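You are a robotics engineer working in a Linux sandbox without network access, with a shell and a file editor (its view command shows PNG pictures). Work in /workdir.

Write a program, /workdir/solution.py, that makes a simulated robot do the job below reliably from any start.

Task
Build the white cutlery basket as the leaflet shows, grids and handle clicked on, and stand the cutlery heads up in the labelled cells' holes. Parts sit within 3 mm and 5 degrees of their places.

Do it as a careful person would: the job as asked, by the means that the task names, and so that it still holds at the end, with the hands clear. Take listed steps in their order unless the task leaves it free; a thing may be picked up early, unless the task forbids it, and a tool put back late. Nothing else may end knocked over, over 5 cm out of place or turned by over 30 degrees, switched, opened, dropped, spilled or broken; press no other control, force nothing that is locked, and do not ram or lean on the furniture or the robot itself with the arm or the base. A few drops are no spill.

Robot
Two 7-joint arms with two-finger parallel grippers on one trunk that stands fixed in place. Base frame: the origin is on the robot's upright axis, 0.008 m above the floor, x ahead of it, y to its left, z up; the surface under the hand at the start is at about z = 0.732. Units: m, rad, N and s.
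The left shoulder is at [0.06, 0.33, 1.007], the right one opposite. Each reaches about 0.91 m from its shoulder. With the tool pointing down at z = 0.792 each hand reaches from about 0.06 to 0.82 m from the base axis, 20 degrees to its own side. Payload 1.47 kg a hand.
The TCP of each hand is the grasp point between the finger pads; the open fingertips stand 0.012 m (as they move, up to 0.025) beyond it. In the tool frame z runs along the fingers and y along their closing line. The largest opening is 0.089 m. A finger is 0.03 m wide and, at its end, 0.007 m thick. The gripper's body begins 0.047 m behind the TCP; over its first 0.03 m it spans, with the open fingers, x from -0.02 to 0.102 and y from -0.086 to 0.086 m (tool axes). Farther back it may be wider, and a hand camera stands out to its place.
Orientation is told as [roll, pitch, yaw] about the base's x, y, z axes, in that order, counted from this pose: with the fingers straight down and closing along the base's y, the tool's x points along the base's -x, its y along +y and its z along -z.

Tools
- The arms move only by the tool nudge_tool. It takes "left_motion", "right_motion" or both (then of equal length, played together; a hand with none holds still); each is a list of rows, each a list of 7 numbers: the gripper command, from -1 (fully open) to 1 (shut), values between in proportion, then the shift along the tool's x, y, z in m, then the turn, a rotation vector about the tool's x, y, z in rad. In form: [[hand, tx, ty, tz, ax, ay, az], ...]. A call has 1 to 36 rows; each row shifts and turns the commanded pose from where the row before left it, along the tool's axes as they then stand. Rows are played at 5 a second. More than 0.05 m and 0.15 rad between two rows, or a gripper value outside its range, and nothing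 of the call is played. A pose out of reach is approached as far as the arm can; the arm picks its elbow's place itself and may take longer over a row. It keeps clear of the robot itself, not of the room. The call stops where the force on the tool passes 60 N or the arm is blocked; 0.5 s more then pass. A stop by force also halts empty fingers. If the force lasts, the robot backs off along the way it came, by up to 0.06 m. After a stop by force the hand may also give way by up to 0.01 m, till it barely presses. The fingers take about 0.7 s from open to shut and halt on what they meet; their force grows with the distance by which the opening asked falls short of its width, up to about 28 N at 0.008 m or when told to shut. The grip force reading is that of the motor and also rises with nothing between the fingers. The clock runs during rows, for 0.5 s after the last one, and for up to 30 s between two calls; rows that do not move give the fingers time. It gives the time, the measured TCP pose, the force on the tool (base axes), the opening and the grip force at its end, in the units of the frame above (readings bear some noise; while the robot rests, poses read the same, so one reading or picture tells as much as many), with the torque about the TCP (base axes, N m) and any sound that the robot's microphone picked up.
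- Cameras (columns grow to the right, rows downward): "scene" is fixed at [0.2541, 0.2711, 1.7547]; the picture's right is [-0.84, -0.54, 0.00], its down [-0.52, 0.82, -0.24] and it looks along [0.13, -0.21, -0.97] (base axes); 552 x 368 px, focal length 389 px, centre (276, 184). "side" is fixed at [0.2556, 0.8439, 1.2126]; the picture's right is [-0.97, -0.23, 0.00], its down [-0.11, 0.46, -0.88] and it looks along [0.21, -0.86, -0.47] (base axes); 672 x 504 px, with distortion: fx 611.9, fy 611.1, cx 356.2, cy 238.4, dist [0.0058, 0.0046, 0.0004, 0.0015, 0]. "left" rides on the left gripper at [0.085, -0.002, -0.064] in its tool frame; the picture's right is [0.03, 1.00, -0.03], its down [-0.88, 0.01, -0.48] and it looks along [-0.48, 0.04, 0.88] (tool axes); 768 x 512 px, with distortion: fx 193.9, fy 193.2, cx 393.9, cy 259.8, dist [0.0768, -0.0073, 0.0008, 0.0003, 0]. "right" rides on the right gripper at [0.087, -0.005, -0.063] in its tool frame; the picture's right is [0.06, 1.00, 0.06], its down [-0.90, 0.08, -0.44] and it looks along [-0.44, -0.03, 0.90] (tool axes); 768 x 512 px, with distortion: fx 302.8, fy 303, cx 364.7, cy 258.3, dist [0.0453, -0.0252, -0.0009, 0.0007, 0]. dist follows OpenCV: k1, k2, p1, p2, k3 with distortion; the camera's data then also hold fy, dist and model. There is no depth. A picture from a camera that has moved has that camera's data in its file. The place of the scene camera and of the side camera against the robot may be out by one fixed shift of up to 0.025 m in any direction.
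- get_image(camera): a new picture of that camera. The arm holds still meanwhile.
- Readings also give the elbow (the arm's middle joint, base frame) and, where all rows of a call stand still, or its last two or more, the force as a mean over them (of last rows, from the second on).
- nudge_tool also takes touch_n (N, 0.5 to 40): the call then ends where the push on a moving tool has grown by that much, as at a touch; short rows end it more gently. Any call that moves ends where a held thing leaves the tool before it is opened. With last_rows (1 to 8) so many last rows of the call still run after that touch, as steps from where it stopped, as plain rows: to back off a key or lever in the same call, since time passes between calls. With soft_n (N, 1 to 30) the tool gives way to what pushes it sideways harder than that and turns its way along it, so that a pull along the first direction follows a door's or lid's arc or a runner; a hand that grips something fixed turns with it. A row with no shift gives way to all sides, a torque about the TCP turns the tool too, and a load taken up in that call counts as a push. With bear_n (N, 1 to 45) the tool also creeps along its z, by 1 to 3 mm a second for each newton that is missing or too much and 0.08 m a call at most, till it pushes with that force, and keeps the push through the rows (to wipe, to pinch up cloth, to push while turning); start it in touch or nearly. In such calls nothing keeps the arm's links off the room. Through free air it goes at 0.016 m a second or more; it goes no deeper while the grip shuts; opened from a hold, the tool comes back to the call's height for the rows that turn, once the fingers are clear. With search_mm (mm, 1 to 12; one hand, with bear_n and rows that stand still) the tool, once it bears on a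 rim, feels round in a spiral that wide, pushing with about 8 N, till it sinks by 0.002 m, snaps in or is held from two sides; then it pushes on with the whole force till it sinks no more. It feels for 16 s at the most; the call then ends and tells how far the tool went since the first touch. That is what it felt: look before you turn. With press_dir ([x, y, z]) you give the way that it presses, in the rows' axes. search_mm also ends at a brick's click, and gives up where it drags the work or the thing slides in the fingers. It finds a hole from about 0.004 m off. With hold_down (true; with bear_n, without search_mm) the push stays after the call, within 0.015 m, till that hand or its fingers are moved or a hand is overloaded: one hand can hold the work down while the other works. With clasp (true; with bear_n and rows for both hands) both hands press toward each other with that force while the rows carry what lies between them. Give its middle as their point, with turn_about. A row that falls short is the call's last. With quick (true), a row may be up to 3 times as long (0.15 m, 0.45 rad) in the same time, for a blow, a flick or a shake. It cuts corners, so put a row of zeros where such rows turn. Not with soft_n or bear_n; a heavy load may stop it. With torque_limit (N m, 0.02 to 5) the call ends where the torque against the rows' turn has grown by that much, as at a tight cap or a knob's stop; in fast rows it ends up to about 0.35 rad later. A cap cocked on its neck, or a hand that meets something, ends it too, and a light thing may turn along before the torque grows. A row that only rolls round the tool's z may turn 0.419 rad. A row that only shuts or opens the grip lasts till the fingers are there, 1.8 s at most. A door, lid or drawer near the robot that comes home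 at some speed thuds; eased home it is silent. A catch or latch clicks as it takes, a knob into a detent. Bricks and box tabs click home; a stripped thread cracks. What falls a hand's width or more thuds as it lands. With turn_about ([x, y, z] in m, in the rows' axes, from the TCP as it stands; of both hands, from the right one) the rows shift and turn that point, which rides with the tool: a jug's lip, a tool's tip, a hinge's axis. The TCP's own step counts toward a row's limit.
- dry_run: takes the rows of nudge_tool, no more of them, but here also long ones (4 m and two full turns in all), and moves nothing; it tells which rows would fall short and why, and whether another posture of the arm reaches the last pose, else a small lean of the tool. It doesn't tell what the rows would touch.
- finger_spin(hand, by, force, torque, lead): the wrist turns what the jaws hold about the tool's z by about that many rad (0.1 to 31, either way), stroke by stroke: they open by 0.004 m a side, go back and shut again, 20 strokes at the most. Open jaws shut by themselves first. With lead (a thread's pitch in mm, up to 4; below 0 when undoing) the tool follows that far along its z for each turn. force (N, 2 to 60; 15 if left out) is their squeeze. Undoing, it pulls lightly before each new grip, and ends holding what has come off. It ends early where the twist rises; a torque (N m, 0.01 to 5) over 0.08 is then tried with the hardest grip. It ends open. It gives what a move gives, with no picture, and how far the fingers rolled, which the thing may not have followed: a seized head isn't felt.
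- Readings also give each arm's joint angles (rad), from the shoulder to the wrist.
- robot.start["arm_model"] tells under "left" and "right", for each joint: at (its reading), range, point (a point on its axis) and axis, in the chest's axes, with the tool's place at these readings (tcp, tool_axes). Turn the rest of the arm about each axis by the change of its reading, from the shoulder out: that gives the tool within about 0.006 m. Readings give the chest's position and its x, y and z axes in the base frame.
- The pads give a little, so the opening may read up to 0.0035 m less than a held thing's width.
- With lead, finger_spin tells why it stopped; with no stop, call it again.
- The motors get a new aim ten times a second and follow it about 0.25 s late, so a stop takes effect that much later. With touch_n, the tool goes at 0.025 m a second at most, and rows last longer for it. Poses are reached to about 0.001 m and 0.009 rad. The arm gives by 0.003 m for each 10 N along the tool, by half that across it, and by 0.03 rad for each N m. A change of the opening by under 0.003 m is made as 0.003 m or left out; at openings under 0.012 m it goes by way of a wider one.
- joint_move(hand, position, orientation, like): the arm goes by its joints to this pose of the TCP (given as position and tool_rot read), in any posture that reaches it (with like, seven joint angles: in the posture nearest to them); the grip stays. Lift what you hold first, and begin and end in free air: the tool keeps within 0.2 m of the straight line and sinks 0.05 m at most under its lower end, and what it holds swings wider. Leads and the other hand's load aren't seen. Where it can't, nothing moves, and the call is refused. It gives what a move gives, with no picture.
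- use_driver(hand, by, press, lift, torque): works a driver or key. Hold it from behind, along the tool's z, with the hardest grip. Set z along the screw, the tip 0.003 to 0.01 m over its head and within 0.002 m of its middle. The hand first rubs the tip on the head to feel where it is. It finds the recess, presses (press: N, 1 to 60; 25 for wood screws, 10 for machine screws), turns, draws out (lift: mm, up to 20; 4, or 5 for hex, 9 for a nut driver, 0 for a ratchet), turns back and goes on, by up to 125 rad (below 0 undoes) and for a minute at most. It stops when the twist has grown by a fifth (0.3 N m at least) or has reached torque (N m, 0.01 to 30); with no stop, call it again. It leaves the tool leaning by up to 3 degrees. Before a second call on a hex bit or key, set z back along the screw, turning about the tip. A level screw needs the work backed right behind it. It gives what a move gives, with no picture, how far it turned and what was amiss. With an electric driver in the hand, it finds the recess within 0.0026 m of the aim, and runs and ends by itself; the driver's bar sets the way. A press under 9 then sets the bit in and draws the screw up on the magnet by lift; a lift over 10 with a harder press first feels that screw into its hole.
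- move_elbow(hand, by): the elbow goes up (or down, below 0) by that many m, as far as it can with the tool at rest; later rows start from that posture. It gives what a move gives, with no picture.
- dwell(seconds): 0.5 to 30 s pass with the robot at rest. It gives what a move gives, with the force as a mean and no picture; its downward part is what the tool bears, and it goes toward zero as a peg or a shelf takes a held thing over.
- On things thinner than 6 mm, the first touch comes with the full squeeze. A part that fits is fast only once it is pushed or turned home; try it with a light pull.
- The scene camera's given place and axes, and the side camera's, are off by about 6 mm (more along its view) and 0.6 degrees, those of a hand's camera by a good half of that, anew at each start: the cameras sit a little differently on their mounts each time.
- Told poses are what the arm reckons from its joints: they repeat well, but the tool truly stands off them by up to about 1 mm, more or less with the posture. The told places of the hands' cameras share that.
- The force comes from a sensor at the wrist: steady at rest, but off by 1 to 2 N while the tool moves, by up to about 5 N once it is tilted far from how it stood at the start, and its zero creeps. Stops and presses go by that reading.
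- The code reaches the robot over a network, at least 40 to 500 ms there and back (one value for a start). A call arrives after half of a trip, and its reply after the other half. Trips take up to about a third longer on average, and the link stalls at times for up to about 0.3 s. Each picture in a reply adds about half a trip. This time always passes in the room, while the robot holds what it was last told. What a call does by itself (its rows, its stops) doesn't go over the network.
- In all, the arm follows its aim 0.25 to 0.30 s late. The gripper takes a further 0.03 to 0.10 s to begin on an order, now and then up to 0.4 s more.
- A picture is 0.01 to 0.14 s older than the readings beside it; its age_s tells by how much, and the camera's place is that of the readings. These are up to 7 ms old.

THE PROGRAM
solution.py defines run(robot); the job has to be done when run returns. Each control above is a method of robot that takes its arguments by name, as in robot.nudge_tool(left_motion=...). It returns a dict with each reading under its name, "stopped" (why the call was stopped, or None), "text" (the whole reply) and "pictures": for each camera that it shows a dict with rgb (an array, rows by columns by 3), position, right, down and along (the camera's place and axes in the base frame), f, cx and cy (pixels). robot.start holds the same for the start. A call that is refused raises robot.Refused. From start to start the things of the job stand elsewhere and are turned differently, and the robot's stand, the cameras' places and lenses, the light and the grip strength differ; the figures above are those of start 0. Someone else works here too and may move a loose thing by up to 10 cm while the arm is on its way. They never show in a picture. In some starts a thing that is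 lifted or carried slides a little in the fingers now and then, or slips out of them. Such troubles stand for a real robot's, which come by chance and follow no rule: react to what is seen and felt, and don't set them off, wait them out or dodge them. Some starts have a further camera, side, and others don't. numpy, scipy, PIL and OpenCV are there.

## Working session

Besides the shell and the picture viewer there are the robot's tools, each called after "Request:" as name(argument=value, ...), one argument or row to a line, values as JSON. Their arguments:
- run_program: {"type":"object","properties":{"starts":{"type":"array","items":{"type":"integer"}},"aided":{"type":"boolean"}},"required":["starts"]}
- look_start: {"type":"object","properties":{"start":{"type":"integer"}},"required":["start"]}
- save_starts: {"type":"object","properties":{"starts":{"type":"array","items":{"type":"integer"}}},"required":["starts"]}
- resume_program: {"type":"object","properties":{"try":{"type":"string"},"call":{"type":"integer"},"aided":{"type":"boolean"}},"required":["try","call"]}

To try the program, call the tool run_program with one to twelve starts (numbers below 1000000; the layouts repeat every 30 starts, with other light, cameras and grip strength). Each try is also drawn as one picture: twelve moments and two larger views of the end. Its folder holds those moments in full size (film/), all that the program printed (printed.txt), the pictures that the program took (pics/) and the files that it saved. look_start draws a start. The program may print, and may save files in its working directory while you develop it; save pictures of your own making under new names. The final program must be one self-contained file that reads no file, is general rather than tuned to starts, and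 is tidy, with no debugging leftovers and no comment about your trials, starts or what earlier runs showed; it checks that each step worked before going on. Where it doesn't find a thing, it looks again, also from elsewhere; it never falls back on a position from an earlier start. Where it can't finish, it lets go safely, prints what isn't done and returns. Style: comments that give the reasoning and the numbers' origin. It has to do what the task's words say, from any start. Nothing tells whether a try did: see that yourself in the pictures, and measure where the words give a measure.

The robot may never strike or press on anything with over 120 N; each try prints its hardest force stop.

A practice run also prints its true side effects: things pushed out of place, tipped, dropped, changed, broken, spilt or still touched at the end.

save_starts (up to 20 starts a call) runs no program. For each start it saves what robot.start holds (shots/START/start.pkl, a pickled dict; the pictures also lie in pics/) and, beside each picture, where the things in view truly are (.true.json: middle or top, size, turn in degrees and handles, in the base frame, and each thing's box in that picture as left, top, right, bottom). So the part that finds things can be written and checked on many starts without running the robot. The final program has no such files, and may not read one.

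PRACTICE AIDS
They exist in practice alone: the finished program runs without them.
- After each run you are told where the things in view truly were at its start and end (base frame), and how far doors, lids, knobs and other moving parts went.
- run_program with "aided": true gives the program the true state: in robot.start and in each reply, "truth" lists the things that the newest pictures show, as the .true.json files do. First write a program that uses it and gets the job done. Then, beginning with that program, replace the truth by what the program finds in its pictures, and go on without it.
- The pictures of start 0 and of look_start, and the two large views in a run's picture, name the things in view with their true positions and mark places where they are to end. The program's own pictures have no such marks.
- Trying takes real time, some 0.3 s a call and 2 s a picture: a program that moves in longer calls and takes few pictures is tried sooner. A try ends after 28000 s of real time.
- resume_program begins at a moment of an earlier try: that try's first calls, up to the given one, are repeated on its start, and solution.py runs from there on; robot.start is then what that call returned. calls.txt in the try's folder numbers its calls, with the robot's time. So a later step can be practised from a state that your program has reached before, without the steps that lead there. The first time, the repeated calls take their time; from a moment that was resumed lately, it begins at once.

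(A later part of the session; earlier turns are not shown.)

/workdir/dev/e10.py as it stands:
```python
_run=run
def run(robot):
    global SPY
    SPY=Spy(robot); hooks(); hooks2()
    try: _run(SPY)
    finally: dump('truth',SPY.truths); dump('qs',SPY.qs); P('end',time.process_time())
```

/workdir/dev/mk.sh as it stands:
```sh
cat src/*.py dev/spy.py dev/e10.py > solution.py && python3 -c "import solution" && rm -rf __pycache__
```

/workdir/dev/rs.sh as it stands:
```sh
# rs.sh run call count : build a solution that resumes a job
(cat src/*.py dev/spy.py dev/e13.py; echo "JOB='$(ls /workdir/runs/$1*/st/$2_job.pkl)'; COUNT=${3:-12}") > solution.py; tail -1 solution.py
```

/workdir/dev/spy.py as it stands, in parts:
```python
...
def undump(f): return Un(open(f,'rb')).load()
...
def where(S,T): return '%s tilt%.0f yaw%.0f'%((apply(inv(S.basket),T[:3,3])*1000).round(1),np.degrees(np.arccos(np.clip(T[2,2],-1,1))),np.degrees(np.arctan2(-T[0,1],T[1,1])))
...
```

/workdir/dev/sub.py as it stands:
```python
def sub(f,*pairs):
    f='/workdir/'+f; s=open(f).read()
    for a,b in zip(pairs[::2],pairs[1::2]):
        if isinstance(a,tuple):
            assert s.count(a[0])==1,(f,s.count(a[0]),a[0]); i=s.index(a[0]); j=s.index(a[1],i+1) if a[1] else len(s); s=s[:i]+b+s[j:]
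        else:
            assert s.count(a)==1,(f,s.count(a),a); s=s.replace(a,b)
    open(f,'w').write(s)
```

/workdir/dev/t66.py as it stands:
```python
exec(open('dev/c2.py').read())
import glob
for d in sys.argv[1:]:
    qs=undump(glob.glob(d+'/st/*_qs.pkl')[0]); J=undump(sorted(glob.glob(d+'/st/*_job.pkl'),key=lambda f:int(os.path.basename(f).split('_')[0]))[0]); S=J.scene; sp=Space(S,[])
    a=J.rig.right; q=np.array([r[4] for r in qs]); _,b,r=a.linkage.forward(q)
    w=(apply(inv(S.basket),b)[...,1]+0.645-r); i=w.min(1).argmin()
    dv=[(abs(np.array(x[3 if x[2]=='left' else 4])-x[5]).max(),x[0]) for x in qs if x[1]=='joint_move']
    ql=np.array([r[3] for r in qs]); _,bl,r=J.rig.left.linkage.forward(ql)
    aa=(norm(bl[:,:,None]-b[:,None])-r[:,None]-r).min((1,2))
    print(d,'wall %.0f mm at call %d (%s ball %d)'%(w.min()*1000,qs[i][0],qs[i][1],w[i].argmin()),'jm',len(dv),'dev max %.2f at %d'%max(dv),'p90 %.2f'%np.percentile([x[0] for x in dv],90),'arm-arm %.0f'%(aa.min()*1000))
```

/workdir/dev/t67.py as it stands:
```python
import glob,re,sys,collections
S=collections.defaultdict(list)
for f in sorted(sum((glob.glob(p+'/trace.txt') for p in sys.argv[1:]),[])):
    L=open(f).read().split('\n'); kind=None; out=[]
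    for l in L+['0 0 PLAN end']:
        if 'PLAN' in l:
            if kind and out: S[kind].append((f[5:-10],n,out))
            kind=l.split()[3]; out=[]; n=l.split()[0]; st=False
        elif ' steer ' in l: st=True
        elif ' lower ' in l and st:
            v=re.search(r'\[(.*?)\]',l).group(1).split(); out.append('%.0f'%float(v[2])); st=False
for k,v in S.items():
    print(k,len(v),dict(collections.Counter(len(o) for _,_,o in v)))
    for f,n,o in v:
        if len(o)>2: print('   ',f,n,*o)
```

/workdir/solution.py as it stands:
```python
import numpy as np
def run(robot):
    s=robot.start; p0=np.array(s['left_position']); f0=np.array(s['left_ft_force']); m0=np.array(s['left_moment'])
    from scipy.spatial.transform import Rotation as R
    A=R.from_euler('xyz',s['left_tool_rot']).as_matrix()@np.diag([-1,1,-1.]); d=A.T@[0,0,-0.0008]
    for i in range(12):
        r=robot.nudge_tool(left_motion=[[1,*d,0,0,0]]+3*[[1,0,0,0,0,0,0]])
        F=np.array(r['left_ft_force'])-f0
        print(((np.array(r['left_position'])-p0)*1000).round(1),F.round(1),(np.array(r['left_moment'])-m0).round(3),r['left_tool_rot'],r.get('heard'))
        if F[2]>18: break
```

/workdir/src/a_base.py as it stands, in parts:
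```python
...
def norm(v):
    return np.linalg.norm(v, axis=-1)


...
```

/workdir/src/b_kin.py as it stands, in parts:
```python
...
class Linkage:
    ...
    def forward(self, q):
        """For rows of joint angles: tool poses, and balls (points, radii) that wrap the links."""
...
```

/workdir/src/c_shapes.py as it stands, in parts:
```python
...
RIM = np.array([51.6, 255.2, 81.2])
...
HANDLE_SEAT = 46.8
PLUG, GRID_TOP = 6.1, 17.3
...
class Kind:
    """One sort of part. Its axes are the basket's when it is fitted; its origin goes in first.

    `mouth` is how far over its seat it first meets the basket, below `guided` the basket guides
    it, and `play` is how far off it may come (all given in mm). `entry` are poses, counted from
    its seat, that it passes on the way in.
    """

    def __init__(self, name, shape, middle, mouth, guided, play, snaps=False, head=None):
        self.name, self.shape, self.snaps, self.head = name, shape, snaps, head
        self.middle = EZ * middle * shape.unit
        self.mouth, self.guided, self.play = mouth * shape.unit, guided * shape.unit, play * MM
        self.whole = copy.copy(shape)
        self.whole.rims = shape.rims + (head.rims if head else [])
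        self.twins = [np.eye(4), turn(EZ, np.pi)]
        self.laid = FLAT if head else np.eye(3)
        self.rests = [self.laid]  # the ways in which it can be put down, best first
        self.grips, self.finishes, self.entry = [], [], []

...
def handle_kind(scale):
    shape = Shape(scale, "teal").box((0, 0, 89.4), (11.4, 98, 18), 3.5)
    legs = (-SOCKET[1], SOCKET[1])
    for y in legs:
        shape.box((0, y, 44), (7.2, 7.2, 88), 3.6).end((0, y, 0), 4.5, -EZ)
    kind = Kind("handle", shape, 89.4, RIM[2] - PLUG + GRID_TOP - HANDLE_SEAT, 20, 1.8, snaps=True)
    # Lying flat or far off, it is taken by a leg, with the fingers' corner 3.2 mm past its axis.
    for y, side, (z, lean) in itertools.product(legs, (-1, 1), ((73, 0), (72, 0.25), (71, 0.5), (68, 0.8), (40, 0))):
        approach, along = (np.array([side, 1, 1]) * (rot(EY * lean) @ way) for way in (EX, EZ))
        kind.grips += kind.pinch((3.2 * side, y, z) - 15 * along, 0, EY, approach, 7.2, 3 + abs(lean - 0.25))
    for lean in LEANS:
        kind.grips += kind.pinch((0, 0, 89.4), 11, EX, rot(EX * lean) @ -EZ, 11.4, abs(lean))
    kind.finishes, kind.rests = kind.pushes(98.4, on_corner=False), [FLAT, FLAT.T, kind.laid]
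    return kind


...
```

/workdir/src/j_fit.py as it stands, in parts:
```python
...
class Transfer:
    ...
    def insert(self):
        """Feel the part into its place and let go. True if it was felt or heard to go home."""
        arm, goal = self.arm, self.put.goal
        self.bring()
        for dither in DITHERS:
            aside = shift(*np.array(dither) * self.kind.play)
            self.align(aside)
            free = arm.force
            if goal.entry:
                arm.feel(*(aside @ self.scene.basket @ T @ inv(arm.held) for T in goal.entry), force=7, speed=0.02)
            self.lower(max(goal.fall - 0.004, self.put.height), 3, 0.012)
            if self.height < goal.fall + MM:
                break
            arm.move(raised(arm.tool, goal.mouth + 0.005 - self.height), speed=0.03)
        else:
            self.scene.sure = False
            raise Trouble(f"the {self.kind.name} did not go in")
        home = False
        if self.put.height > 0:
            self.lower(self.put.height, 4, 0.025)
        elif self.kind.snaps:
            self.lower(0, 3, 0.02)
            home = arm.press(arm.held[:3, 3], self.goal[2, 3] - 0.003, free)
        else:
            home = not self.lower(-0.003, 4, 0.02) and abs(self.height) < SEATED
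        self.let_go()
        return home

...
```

```bash
cd /workdir && PYTHONPATH=dev python3 - <<'E'
from sub import sub
sub('src/c_shapes.py','''    it, and `play` is how far off it may come (all given in mm). `entry` are poses, counted from
    its seat, that it passes on the way in.
''','''    it, and `play` is how far off it may come (all given in mm). `entry` are poses, counted from
    its seat, that it passes on the way in, and a push of `touch` N at the mouth means that it has missed.
''','play, snaps=False, head=None):\n        self.name, self.shape, self.snaps, self.head = name, shape, snaps, head',
'play, snaps=False, head=None, touch=3):\n        self.name, self.shape, self.snaps, self.head, self.touch = name, shape, snaps, head, touch',
'''    kind = Kind("handle", shape, 89.4, RIM[2] - PLUG + GRID_TOP - HANDLE_SEAT, 20, 1.8, snaps=True)
''','''    # The legs fit closely: the sockets' chamfers need a push of 3 N and more to centre both at once.
    kind = Kind("handle", shape, 89.4, RIM[2] - PLUG + GRID_TOP - HANDLE_SEAT, 20, 1.8, snaps=True, touch=9)
''')
sub('src/j_fit.py','self.put.height), 3, 0.012)','self.put.height), self.kind.touch, 0.012)')
E
cat dev/e13.py; bash dev/rs.sh 048_start322 493 1; python3 - <<'E'
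exec(open('dev/c2.py').read())
import glob
d='runs/048_start334'
qs=undump(glob.glob(d+'/st/*_qs.pkl')[0]); J=undump(d+'/st/285_job.pkl')
_,b,r=J.rig.right.linkage.forward(np.array([r[4] for r in qs])); _,bl,r=J.rig.left.linkage.forward(np.array([x[3] for x in qs]))
D=(norm(bl[:,:,None]-b[:,None])-r[:,None]-r); aa=D.min((1,2))
for i in np.where(aa<0.03)[0]: print(qs[i][:3],round(aa[i]*1000),np.unravel_index(D[i].argmin(),(8,8)))
E
```

```text
def run(robot):
    global SPY
    SPY=Spy(robot); hooks(); hooks2(); j=undump(JOB); SPY.n=int(os.path.basename(JOB)[:3])
    for a,b in zip(j.scene.kinds,kit(j.scene.unit/MM)): a.__dict__=b.__dict__
    for s in j.seats: s.__dict__.setdefault('flaw',None)
    try:
        for seat in [s for s in j.seats if not (s.part and s.part.seated)][:COUNT]: persist(functools.partial(j.fill,seat,[]),8)
        if all(s.part for s in j.seats): print('jolted',[s.kind.name for s in j.jolted()],[s.flaw for s in j.seats if s.flaw])
    except Trouble as e: print('STOP',e)
    finally: dump('truth',SPY.truths); P('end')
    j.clear_hands()
JOB='/workdir/runs/048_start322/st/493_job.pkl'; COUNT=1
(368, 'nudge_tool', 'left') 16 (np.int64(6), np.int64(4))
(369, 'nudge_tool', 'left') 22 (np.int64(6), np.int64(4))
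(370, 'nudge_tool', 'left') 22 (np.int64(6), np.int64(4))
(371, 'nudge_tool', 'left') 22 (np.int64(6), np.int64(4))
(372, 'nudge_tool', 'left') 22 (np.int64(6), np.int64(4))
(373, 'nudge_tool', 'left') 26 (np.int64(7), np.int64(4))
(405, 'joint_move', 'right') 21 (np.int64(3), np.int64(5))
(406, 'dwell', None) 20 (np.int64(3), np.int64(5))
(428, 'nudge_tool', 'left') -2 (np.int64(5), np.int64(3))
(430, 'nudge_tool', 'left') 21 (np.int64(5), np.int64(3))
(431, 'joint_move', 'left') 27 (np.int64(5), np.int64(5))
```

Request:
resume_program(
  try="048_start322",
  call=493,
  aided=true,
)

```text
start 322: the program ran to its end; ended at 1004 s after 52 calls; force stops 0; side effects: none; picture: runs/050_start322/film.png
truly, at the start (base frame, m): grey divider middle [0.484, 0.243, 0.787], turned -98.0 degrees; grey divider middle [0.478, 0.201, 0.787], turned -98.0 degrees; blue fork middle [0.419, -0.132, 0.766], turned -98.0 degrees; blue fork middle [0.404, -0.24, 0.766], turned -98.0 degrees; red spoon middle [0.398, -0.275, 0.766], turned -98.0 degrees; red spoon middle [0.412, -0.168, 0.766], turned -98.0 degrees; yellow teaspoon middle [0.393, -0.202, 0.766], turned -98.0 degrees; yellow teaspoon middle [0.388, -0.312, 0.766], turned -98.0 degrees; teal grid middle [0.432, 0.358, 0.757], turned -108.0 degrees; teal grid middle [0.408, 0.142, 0.757], turned 105.0 degrees; teal grid middle [0.52, 0.394, 0.757], turned 67.0 degrees; teal handle middle [0.58, 0.286, 0.798], turned 140.0 degrees; white cutlery basket middle [0.5, 0.025, 0.789], turned -98.0 degrees; cutlery basket board middle [0.455, 0.031, 0.754], turned -98.0 degrees; basket leaflet middle [0.769, 0.073, 0.87], turned -93.0 degrees
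truly, at the end (base frame, m): grey divider middle [0.487, -0.015, 0.791], turned 83.0 degrees; grey divider middle [0.498, 0.068, 0.791], turned -97.0 degrees; blue fork middle [0.419, -0.132, 0.766], turned -98.0 degrees; blue fork middle [0.404, -0.24, 0.766], turned -98.0 degrees; red spoon middle [0.398, -0.275, 0.766], turned -98.0 degrees; red spoon middle [0.412, -0.168, 0.766], turned -98.0 degrees; yellow teaspoon middle [0.393, -0.202, 0.766], turned -98.0 degrees; yellow teaspoon middle [0.388, -0.312, 0.766], turned -98.0 degrees; teal grid middle [0.481, -0.057, 0.833], turned 82.0 degrees; teal grid middle [0.493, 0.026, 0.833], turned -98.0 degrees; teal grid middle [0.505, 0.11, 0.833], turned 82.0 degrees; teal handle middle [0.525, 0.022, 0.845], turned -98.0 degrees; white cutlery basket middle [0.5, 0.025, 0.789], turned -98.0 degrees; cutlery basket board middle [0.455, 0.031, 0.754], turned -98.0 degrees
```

```bash
cd /workdir && cut -c1-200 runs/050_start322/trace.txt; python3 - <<'E'
exec(open('dev/c2.py').read())
import glob
d='runs/048_start334'
qs=undump(glob.glob(d+'/st/*_qs.pkl')[0]); J=undump(d+'/st/285_job.pkl')
for x in qs:
    if 420<=x[0]<=433: print(x[:3],np.array(x[3]),J.rig.left.linkage.forward(x[3])[0][0,:3,3].round(3),np.array(x[4]))
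E
```

```text
493 0s PLAN handle left cost 0.0 at [ 50.5 268.5   0.5] tilt0 yaw-130 open 39.36 to [32.7  0.  46.6] tilt0 yaw-8 h 0.0 cpu 0.15
503 923s  post True [ -47. -145.  197.] cpu 0.36
511 937s fetched gap 11.5/11.4 t 93:100 [ 0.7 -0.7 -0. ]; t 93:100 [ 0.2 -0.1 -0. ]; t 95:115 [-0.  -0.1 -0. ];
520 957s  reg 92:373/81:392 [ 0.02  0.12 -0.11] [ 0.4  0.3 -0.4] [-0.5 -0.3  0.5]
520 957s gauge [ 0.45 -1.04 58.89] r[ 0.1 -0.  -0.1] F[-0.2 -0.3  0.3] gap11.3 slid [-1.2  0.1  0.8] [-0.2  0.  -0.1] 79:63/92:143 1 cpu 0.26
521 960s  steer [-0.09  0.71 49.69] r[ 0.1 -0.  -0.1] F[ 0.1 -0.4  0.1] gap11.3 
522 964s  lower [-0.54  0.25 14.89] r[ 0.1  0.  -0.1] F[ 0.  -0.5  0.1] gap11.5 True
523 966s  lower [ 0.34 -0.23  1.49] r[ 0.1  0.  -0.1] F[-0.1 -0.2  1. ] gap11.3 False
527 973s !! nudge_tool {'heard': 'snap'}
528 975s  press 4.3[-1.  1.  5.] 4.2[-1.  0.  9.] 4.2[-1.  1. 12.] 3.2[-1.  1. 14.]* 3.3[-0.  0.  1.]*
531 982s  let_go [ 0.76 -0.42  0.3 ] r[ 0.  -0.6 -0.1] F[ 0.  -0.2  0. ] gap21.1 
531 982s  insert [ 0.76 -0.42  0.3 ] r[ 0.  -0.6 -0.1] F[ 0.  -0.2  0. ] gap21.1 True
533 982s  reg 89:280/81:387 [ 0.01 -0.08  0.  ] [ 0.4  0.3 -0.5] [-0.5 -0.3  0.5]
533 982s locate handle [ 0.  -0.2 -0.1] [-0.2 -0.2 -0.1] 83:91/89:116 ('true', 0, 0) cpu 0.4
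533 982s end
533 982s  park left
538 992s  park right
(420, 'joint_move', 'right') [ 0.92  0.24 -0.05  2.28 -1.81  0.94  2.33] [0.52 0.02 0.9 ] [ 0.42  0.15  0.05  2.06  0.42  0.32 -1.47]
(421, 'dwell', None) [ 0.92  0.24 -0.05  2.28 -1.81  0.94  2.33] [0.52 0.02 0.9 ] [ 0.42  0.15  0.05  2.06  0.42  0.33 -1.47]
(423, 'nudge_tool', 'left') [ 0.92  0.09 -0.04  2.39 -1.77  0.94  2.27] [0.5  0.04 0.93] [ 0.42  0.15  0.05  2.06  0.42  0.33 -1.47]
(424, 'joint_move', 'left') [ 1.24  0.2  -0.28  2.25 -1.39  1.03  1.98] [0.48 0.03 0.92] [ 0.42  0.15  0.05  2.06  0.42  0.33 -1.47]
(425, 'joint_move', 'left') [ 1.58  0.3  -0.52  2.1  -1.    1.13  1.67] [ 0.44 -0.    0.92] [ 0.42  0.15  0.05  2.06  0.42  0.33 -1.47]
(426, 'joint_move', 'left') [ 1.95  0.41 -0.81  1.96 -0.61  1.21  1.36] [ 0.37 -0.04  0.93] [ 0.42  0.15  0.05  2.06  0.42  0.33 -1.47]
(427, 'dwell', None) [ 1.95  0.41 -0.81  1.96 -0.61  1.22  1.37] [ 0.37 -0.04  0.92] [ 0.42  0.15  0.05  2.06  0.42  0.33 -1.47]
(428, 'nudge_tool', 'left') [ 1.72  0.69 -0.73  1.58 -0.47  1.23  1.19] [ 0.43 -0.11  0.92] [ 0.42  0.15  0.05  2.06  0.42  0.33 -1.47]
(430, 'nudge_tool', 'left') [ 1.82  0.57 -0.75  1.76 -0.53  1.21  1.27] [ 0.4  -0.09  0.92] [ 0.42  0.15  0.05  2.06  0.42  0.33 -1.47]
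(431, 'joint_move', 'left') [ 1.87  0.29 -0.91  2.05 -0.79  0.93  1.47] [ 0.45 -0.04  0.95] [ 0.42  0.15  0.05  2.06  0.42  0.32 -1.46]
(432, 'joint_move', 'left') [ 1.86 -0.   -1.    2.34 -1.07  0.65  1.68] [0.44 0.   0.92] [ 0.42  0.15  0.05  2.06  0.42  0.32 -1.46]
(433, 'dwell', None) [ 1.86 -0.   -1.    2.34 -1.07  0.65  1.68] [0.44 0.   0.92] [ 0.42  0.15  0.05  2.06  0.42  0.32 -1.46]
```

```bash
cd /workdir && bash dev/mk.sh
```

```text
(no output)
```

Request:
run_program(
  starts=[330,332,335,343,344,350],
  aided=true,
)

```text
start 330: the program ran to its end; ended at 1437 s after 760 calls; force stops 0; side effects: none; picture: runs/051_start330/film.png
truly, at the start (base frame, m): grey divider middle [0.427, 0.233, 0.781], turned -92.0 degrees; grey divider middle [0.425, 0.191, 0.781], turned -92.0 degrees; blue fork middle [0.399, -0.142, 0.76], turned -92.0 degrees; blue fork middle [0.395, -0.249, 0.76], turned -92.0 degrees; red spoon middle [0.391, -0.285, 0.76], turned -92.0 degrees; red spoon middle [0.396, -0.178, 0.76], turned -92.0 degrees; yellow teaspoon middle [0.38, -0.213, 0.76], turned -92.0 degrees; yellow teaspoon middle [0.375, -0.32, 0.76], turned -92.0 degrees; teal grid middle [0.298, 0.372, 0.752], turned 137.0 degrees; teal grid middle [0.334, 0.148, 0.752], turned 74.0 degrees; teal grid middle [0.467, 0.329, 0.752], turned 8.0 degrees; teal handle middle [0.543, 0.259, 0.792], turned 50.0 degrees; white cutlery basket middle [0.463, 0.02, 0.783], turned -92.0 degrees; cutlery basket board middle [0.418, 0.021, 0.748], turned -92.0 degrees; basket leaflet middle [0.744, 0.057, 0.865], turned -105.0 degrees
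truly, at the end (base frame, m): grey divider middle [0.458, 0.061, 0.785], turned -92.0 degrees; grey divider middle [0.455, -0.022, 0.785], turned 88.0 degrees; blue fork middle [0.46, 0.082, 0.838], turned -92.0 degrees; blue fork middle [0.462, 0.124, 0.838], turned -92.0 degrees; red spoon middle [0.456, 0.039, 0.836], turned -92.0 degrees; red spoon middle [0.455, -0.001, 0.836], turned -93.0 degrees; yellow teaspoon middle [0.452, -0.043, 0.821], turned -92.0 degrees; yellow teaspoon middle [0.451, -0.082, 0.821], turned -92.0 degrees; teal grid middle [0.453, -0.063, 0.826], turned -92.0 degrees; teal grid middle [0.46, 0.103, 0.826], turned 88.0 degrees; teal grid middle [0.456, 0.02, 0.826], turned 88.0 degrees; teal handle middle [0.488, 0.018, 0.838], turned 88.0 degrees; white cutlery basket middle [0.463, 0.019, 0.783], turned -92.0 degrees; cutlery basket board middle [0.419, 0.021, 0.748], turned -92.0 degrees
The basket is built and the cutlery stands in it.

start 332: the program ran to its end; ended at 1411 s after 773 calls; force stops 0; side effects: none; picture: runs/051_start332/film.png
truly, at the start (base frame, m): grey divider middle [0.395, 0.28, 0.78], turned -89.0 degrees; grey divider middle [0.396, 0.237, 0.78], turned -89.0 degrees; blue fork middle [0.39, -0.101, 0.759], turned -89.0 degrees; blue fork middle [0.392, -0.21, 0.759], turned -89.0 degrees; red spoon middle [0.39, -0.246, 0.759], turned -89.0 degrees; red spoon middle [0.388, -0.138, 0.759], turned -89.0 degrees; yellow teaspoon middle [0.374, -0.174, 0.759], turned -89.0 degrees; yellow teaspoon middle [0.376, -0.282, 0.759], turned -89.0 degrees; teal grid middle [0.312, 0.299, 0.75], turned 117.0 degrees; teal grid middle [0.299, 0.193, 0.75], turned 96.0 degrees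; teal grid middle [0.418, 0.34, 0.75], turned -75.0 degrees; teal handle middle [0.503, 0.315, 0.791], turned 112.0 degrees; white cutlery basket middle [0.444, 0.066, 0.782], turned -89.0 degrees; cutlery basket board middle [0.399, 0.065, 0.747], turned -89.0 degrees; basket leaflet middle [0.71, 0.101, 0.863], turned -95.0 degrees
truly, at the end (base frame, m): grey divider middle [0.439, 0.024, 0.784], turned -89.0 degrees; grey divider middle [0.437, 0.107, 0.784], turned -89.0 degrees; blue fork middle [0.437, 0.17, 0.837], turned -89.0 degrees; blue fork middle [0.438, 0.128, 0.837], turned -89.0 degrees; red spoon middle [0.437, 0.085, 0.835], turned -89.0 degrees; red spoon middle [0.439, 0.047, 0.835], turned -89.0 degrees; yellow teaspoon middle [0.439, 0.002, 0.821], turned -89.0 degrees; yellow teaspoon middle [0.44, -0.037, 0.821], turned -89.0 degrees; teal grid middle [0.438, 0.066, 0.825], turned 91.0 degrees; teal grid middle [0.436, 0.15, 0.825], turned 91.0 degrees; teal grid middle [0.439, -0.019, 0.825], turned -89.0 degrees; teal handle middle [0.47, 0.066, 0.837], turned -89.0 degrees; white cutlery basket middle [0.445, 0.066, 0.782], turned -89.0 degrees
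The basket is built and the cutlery stands in it.

start 335: the program ran to its end; ended at 1347 s after 808 calls; force stops 0; side effects: none; picture: runs/051_start335/film.png
truly, at the start (base frame, m): grey divider middle [0.675, 0.257, 0.788], turned -97.0 degrees; grey divider middle [0.67, 0.213, 0.788], turned -97.0 degrees; blue fork middle [0.615, -0.131, 0.766], turned -97.0 degrees; blue fork middle [0.602, -0.242, 0.766], turned -97.0 degrees; red spoon middle [0.595, -0.278, 0.766], turned -97.0 degrees; red spoon middle [0.608, -0.168, 0.766], turned -97.0 degrees; yellow teaspoon middle [0.589, -0.203, 0.766], turned -97.0 degrees; yellow teaspoon middle [0.576, -0.314, 0.766], turned -97.0 degrees; teal grid middle [0.576, 0.345, 0.757], turned 43.0 degrees; teal grid middle [0.515, 0.215, 0.757], turned -95.0 degrees; teal grid middle [0.722, 0.39, 0.757], turned 157.0 degrees; teal handle middle [0.764, 0.309, 0.799], turned 160.0 degrees; white cutlery basket middle [0.695, 0.032, 0.79], turned -97.0 degrees; cutlery basket board middle [0.648, 0.037, 0.753], turned -97.0 degrees
truly, at the end (base frame, m): grey divider middle [0.682, -0.01, 0.792], turned 83.0 degrees; grey divider middle [0.693, 0.076, 0.792], turned 83.0 degrees; blue fork middle [0.701, 0.138, 0.847], turned -97.0 degrees; blue fork middle [0.696, 0.097, 0.847], turned -97.0 degrees; red spoon middle [0.69, 0.054, 0.845], turned -97.0 degrees; red spoon middle [0.685, 0.012, 0.845], turned -97.0 degrees; yellow teaspoon middle [0.68, -0.033, 0.83], turned -97.0 degrees; yellow teaspoon middle [0.675, -0.073, 0.83], turned -97.0 degrees; teal grid middle [0.688, 0.033, 0.835], turned -97.0 degrees; teal grid middle [0.677, -0.053, 0.835], turned 83.0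 degrees; teal grid middle [0.698, 0.119, 0.835], turned 83.0 degrees; teal handle middle [0.721, 0.029, 0.847], turned 83.0 degrees
The basket is built and the cutlery stands in it.

start 343: the program ran to its end; ended at 1498 s after 792 calls; force stops 0; side effects: none; picture: runs/051_start343/film.png
truly, at the start (base frame, m): grey divider middle [0.636, 0.145, 0.791], turned -93.0 degrees; grey divider middle [0.634, 0.102, 0.791], turned -93.0 degrees; blue fork middle [0.606, -0.232, 0.77], turned -93.0 degrees; blue fork middle [0.601, -0.339, 0.77], turned -93.0 degrees; red spoon middle [0.598, -0.375, 0.77], turned -93.0 degrees; red spoon middle [0.603, -0.268, 0.77], turned -93.0 degrees; yellow teaspoon middle [0.587, -0.303, 0.77], turned -93.0 degrees; yellow teaspoon middle [0.582, -0.41, 0.77], turned -93.0 degrees; teal grid middle [0.51, 0.146, 0.762], turned 139.0 degrees; teal grid middle [0.651, 0.328, 0.753], turned 167.0 degrees; teal grid middle [0.642, 0.232, 0.762], turned 116.0 degrees; teal handle middle [0.734, 0.206, 0.802], turned 45.0 degrees; white cutlery basket middle [0.671, -0.07, 0.793], turned -93.0 degrees; cutlery basket board middle [0.626, -0.068, 0.758], turned -93.0 degrees; yellow cloth middle [0.631, 0.699, 0.757], its own corners [[0.721, 0.585, 0.743], [0.664, 0.63, 0.743], [0.58, 0.81, 0.743], [0.675, 0.833, 0.743]], 31% lying open
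truly, at the end (base frame, m): grey divider middle [0.662, -0.112, 0.795], turned -92.0 degrees; grey divider middle [0.665, -0.029, 0.795], turned -92.0 degrees; blue fork middle [0.67, 0.033, 0.848], turned -92.0 degrees; blue fork middle [0.666, -0.008, 0.848], turned -91.0 degrees; red spoon middle [0.664, -0.05, 0.846], turned -92.0 degrees; red spoon middle [0.663, -0.091, 0.846], turned -93.0 degrees; yellow teaspoon middle [0.659, -0.172, 0.831], turned -92.0 degrees; yellow teaspoon middle [0.661, -0.132, 0.831], turned -92.0 degrees; teal grid middle [0.66, -0.153, 0.836], turned -93.0 degrees; teal grid middle [0.668, 0.013, 0.836], turned 88.0 degrees; teal grid middle [0.664, -0.07, 0.836], turned 88.0 degrees; teal handle middle [0.696, -0.071, 0.848], turned -92.0 degrees; white cutlery basket middle [0.671, -0.07, 0.793], turned -93.0 degrees; cutlery basket board middle [0.626, -0.068, 0.758], turned -93.0 degrees
The basket is built and the cutlery stands in it.

start 344: the program ran to its end; ended at 1496 s after 865 calls; force stops 0; side effects: none; picture: runs/051_start344/film.png
truly, at the start (base frame, m): grey divider middle [0.609, 0.168, 0.799], turned -80.0 degrees; grey divider middle [0.617, 0.126, 0.799], turned -80.0 degrees; blue fork middle [0.662, -0.21, 0.778], turned -80.0 degrees; blue fork middle [0.681, -0.317, 0.778], turned -80.0 degrees; red spoon middle [0.685, -0.352, 0.778], turned -80.0 degrees; red spoon middle [0.666, -0.246, 0.778], turned -80.0 degrees; yellow teaspoon middle [0.658, -0.284, 0.778], turned -80.0 degrees; yellow teaspoon middle [0.677, -0.39, 0.778], turned -80.0 degrees; teal grid middle [0.503, 0.01, 0.77], turned -91.0 degrees; teal grid middle [0.444, 0.267, 0.77], turned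 -26.0 degrees; teal grid middle [0.598, 0.283, 0.77], turned 6.0 degrees; teal handle middle [0.716, 0.218, 0.81], turned -71.0 degrees; white cutlery basket middle [0.691, -0.036, 0.801], turned -80.0 degrees
truly, at the end (base frame, m): grey divider middle [0.69, -0.078, 0.803], turned -80.0 degrees; grey divider middle [0.676, 0.004, 0.803], turned -80.0 degrees; blue fork middle [0.665, 0.065, 0.857], turned -80.0 degrees; blue fork middle [0.674, 0.026, 0.857], turned -80.0 degrees; red spoon middle [0.686, -0.057, 0.855], turned -81.0 degrees; red spoon middle [0.678, -0.018, 0.855], turned -80.0 degrees; yellow teaspoon middle [0.694, -0.101, 0.84], turned -81.0 degrees; yellow teaspoon middle [0.701, -0.14, 0.84], turned -81.0 degrees; teal grid middle [0.683, -0.037, 0.845], turned -80.0 degrees; teal grid middle [0.698, -0.12, 0.845], turned 99.0 degrees; teal grid middle [0.669, 0.046, 0.845], turned 100.0 degrees; teal handle middle [0.715, -0.032, 0.857], turned -80.0 degrees
The basket is built and the cutlery stands in it.

start 350: the program ran to its end; ended at 1279 s after 780 calls; force stops 0; side effects: none; picture: runs/051_start350/film.png
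truly, at the start (base frame, m): grey divider middle [0.599, 0.248, 0.798], turned -84.0 degrees; grey divider middle [0.604, 0.204, 0.798], turned -84.0 degrees; blue fork middle [0.63, -0.146, 0.776], turned -84.0 degrees; blue fork middle [0.642, -0.258, 0.776], turned -84.0 degrees; red spoon middle [0.644, -0.295, 0.776], turned -84.0 degrees; red spoon middle [0.632, -0.184, 0.776], turned -84.0 degrees; yellow teaspoon middle [0.621, -0.223, 0.776], turned -84.0 degrees; yellow teaspoon middle [0.633, -0.334, 0.776], turned -84.0 degrees; teal grid middle [0.445, 0.387, 0.768], turned 26.0 degrees; teal grid middle [0.469, 0.217, 0.768], turned 37.0 degrees; teal grid middle [0.605, 0.313, 0.768], turned -74.0 degrees; teal handle middle [0.691, 0.317, 0.809], turned -21.0 degrees; white cutlery basket middle [0.67, 0.032, 0.801], turned -84.0 degrees; cutlery basket board middle [0.624, 0.027, 0.764], turned -84.0 degrees
truly, at the end (base frame, m): grey divider middle [0.658, 0.075, 0.802], turned 97.0 degrees; grey divider middle [0.668, -0.012, 0.802], turned -84.0 degrees; blue fork middle [0.652, 0.138, 0.858], turned -83.0 degrees; blue fork middle [0.655, 0.097, 0.858], turned -84.0 degrees; red spoon middle [0.66, 0.053, 0.856], turned -84.0 degrees; red spoon middle [0.665, 0.01, 0.856], turned -83.0 degrees; yellow teaspoon middle [0.675, -0.076, 0.84], turned -84.0 degrees; yellow teaspoon middle [0.67, -0.035, 0.84], turned -84.0 degrees; teal grid middle [0.663, 0.031, 0.845], turned -84.0 degrees; teal grid middle [0.654, 0.118, 0.845], turned 96.0 degrees; teal grid middle [0.673, -0.055, 0.845], turned 96.0 degrees; teal handle middle [0.697, 0.035, 0.858], turned -83.0 degrees
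The basket is built and the cutlery stands in it.
```

```bash
cd /workdir; python3 dev/t66.py runs/051_*; python3 dev/t67.py 'runs/051*'; for d in runs/051_*; do echo $d; grep "REFUSED\|TROUBLE\|stopped" $d/trace.txt | grep -v "touch" | cut -c1-180 | head -10; done
```

```text
runs/051_start330 wall 51 mm at call 41 (joint_move ball 1) jm 323 dev max 0.23 at 355 p90 0.07 arm-arm 42
runs/051_start332 wall 48 mm at call 699 (nudge_tool ball 1) jm 337 dev max 0.34 at 284 p90 0.07 arm-arm 64
runs/051_start335 wall -4 mm at call 1 (joint_move ball 1) jm 331 dev max 0.29 at 728 p90 0.06 arm-arm 62
runs/051_start343 wall 87 mm at call 788 (joint_move ball 1) jm 336 dev max 0.72 at 287 p90 0.06 arm-arm 49
runs/051_start344 wall 79 mm at call 1 (joint_move ball 6) jm 356 dev max 0.49 at 808 p90 0.06 arm-arm 32
runs/051_start350 wall 54 mm at call 764 (joint_move ball 1) jm 340 dev max 0.58 at 43 p90 0.08 arm-arm 30
divider 12 {1: 12}
grid 18 {1: 16, 2: 1, 3: 1}
    051_start344 285 6 6 2
handle 6 {1: 6}
fork 12 {1: 12}
spoon 12 {1: 12}
teaspoon 12 {1: 12}
runs/051_start330
runs/051_start332
482 874s REFUSED joint_move right  [ 1.17  0.64  0.59  1.99 -1.53  2.    2.6 ] [0.26 0.12 0.92]
484 878s REFUSED joint_move right  [ 1.15  0.57  0.42  2.04 -1.59  1.82  2.58] [0.33 0.11 0.92]
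runs/051_start335
runs/051_start343
runs/051_start344
runs/051_start350
```

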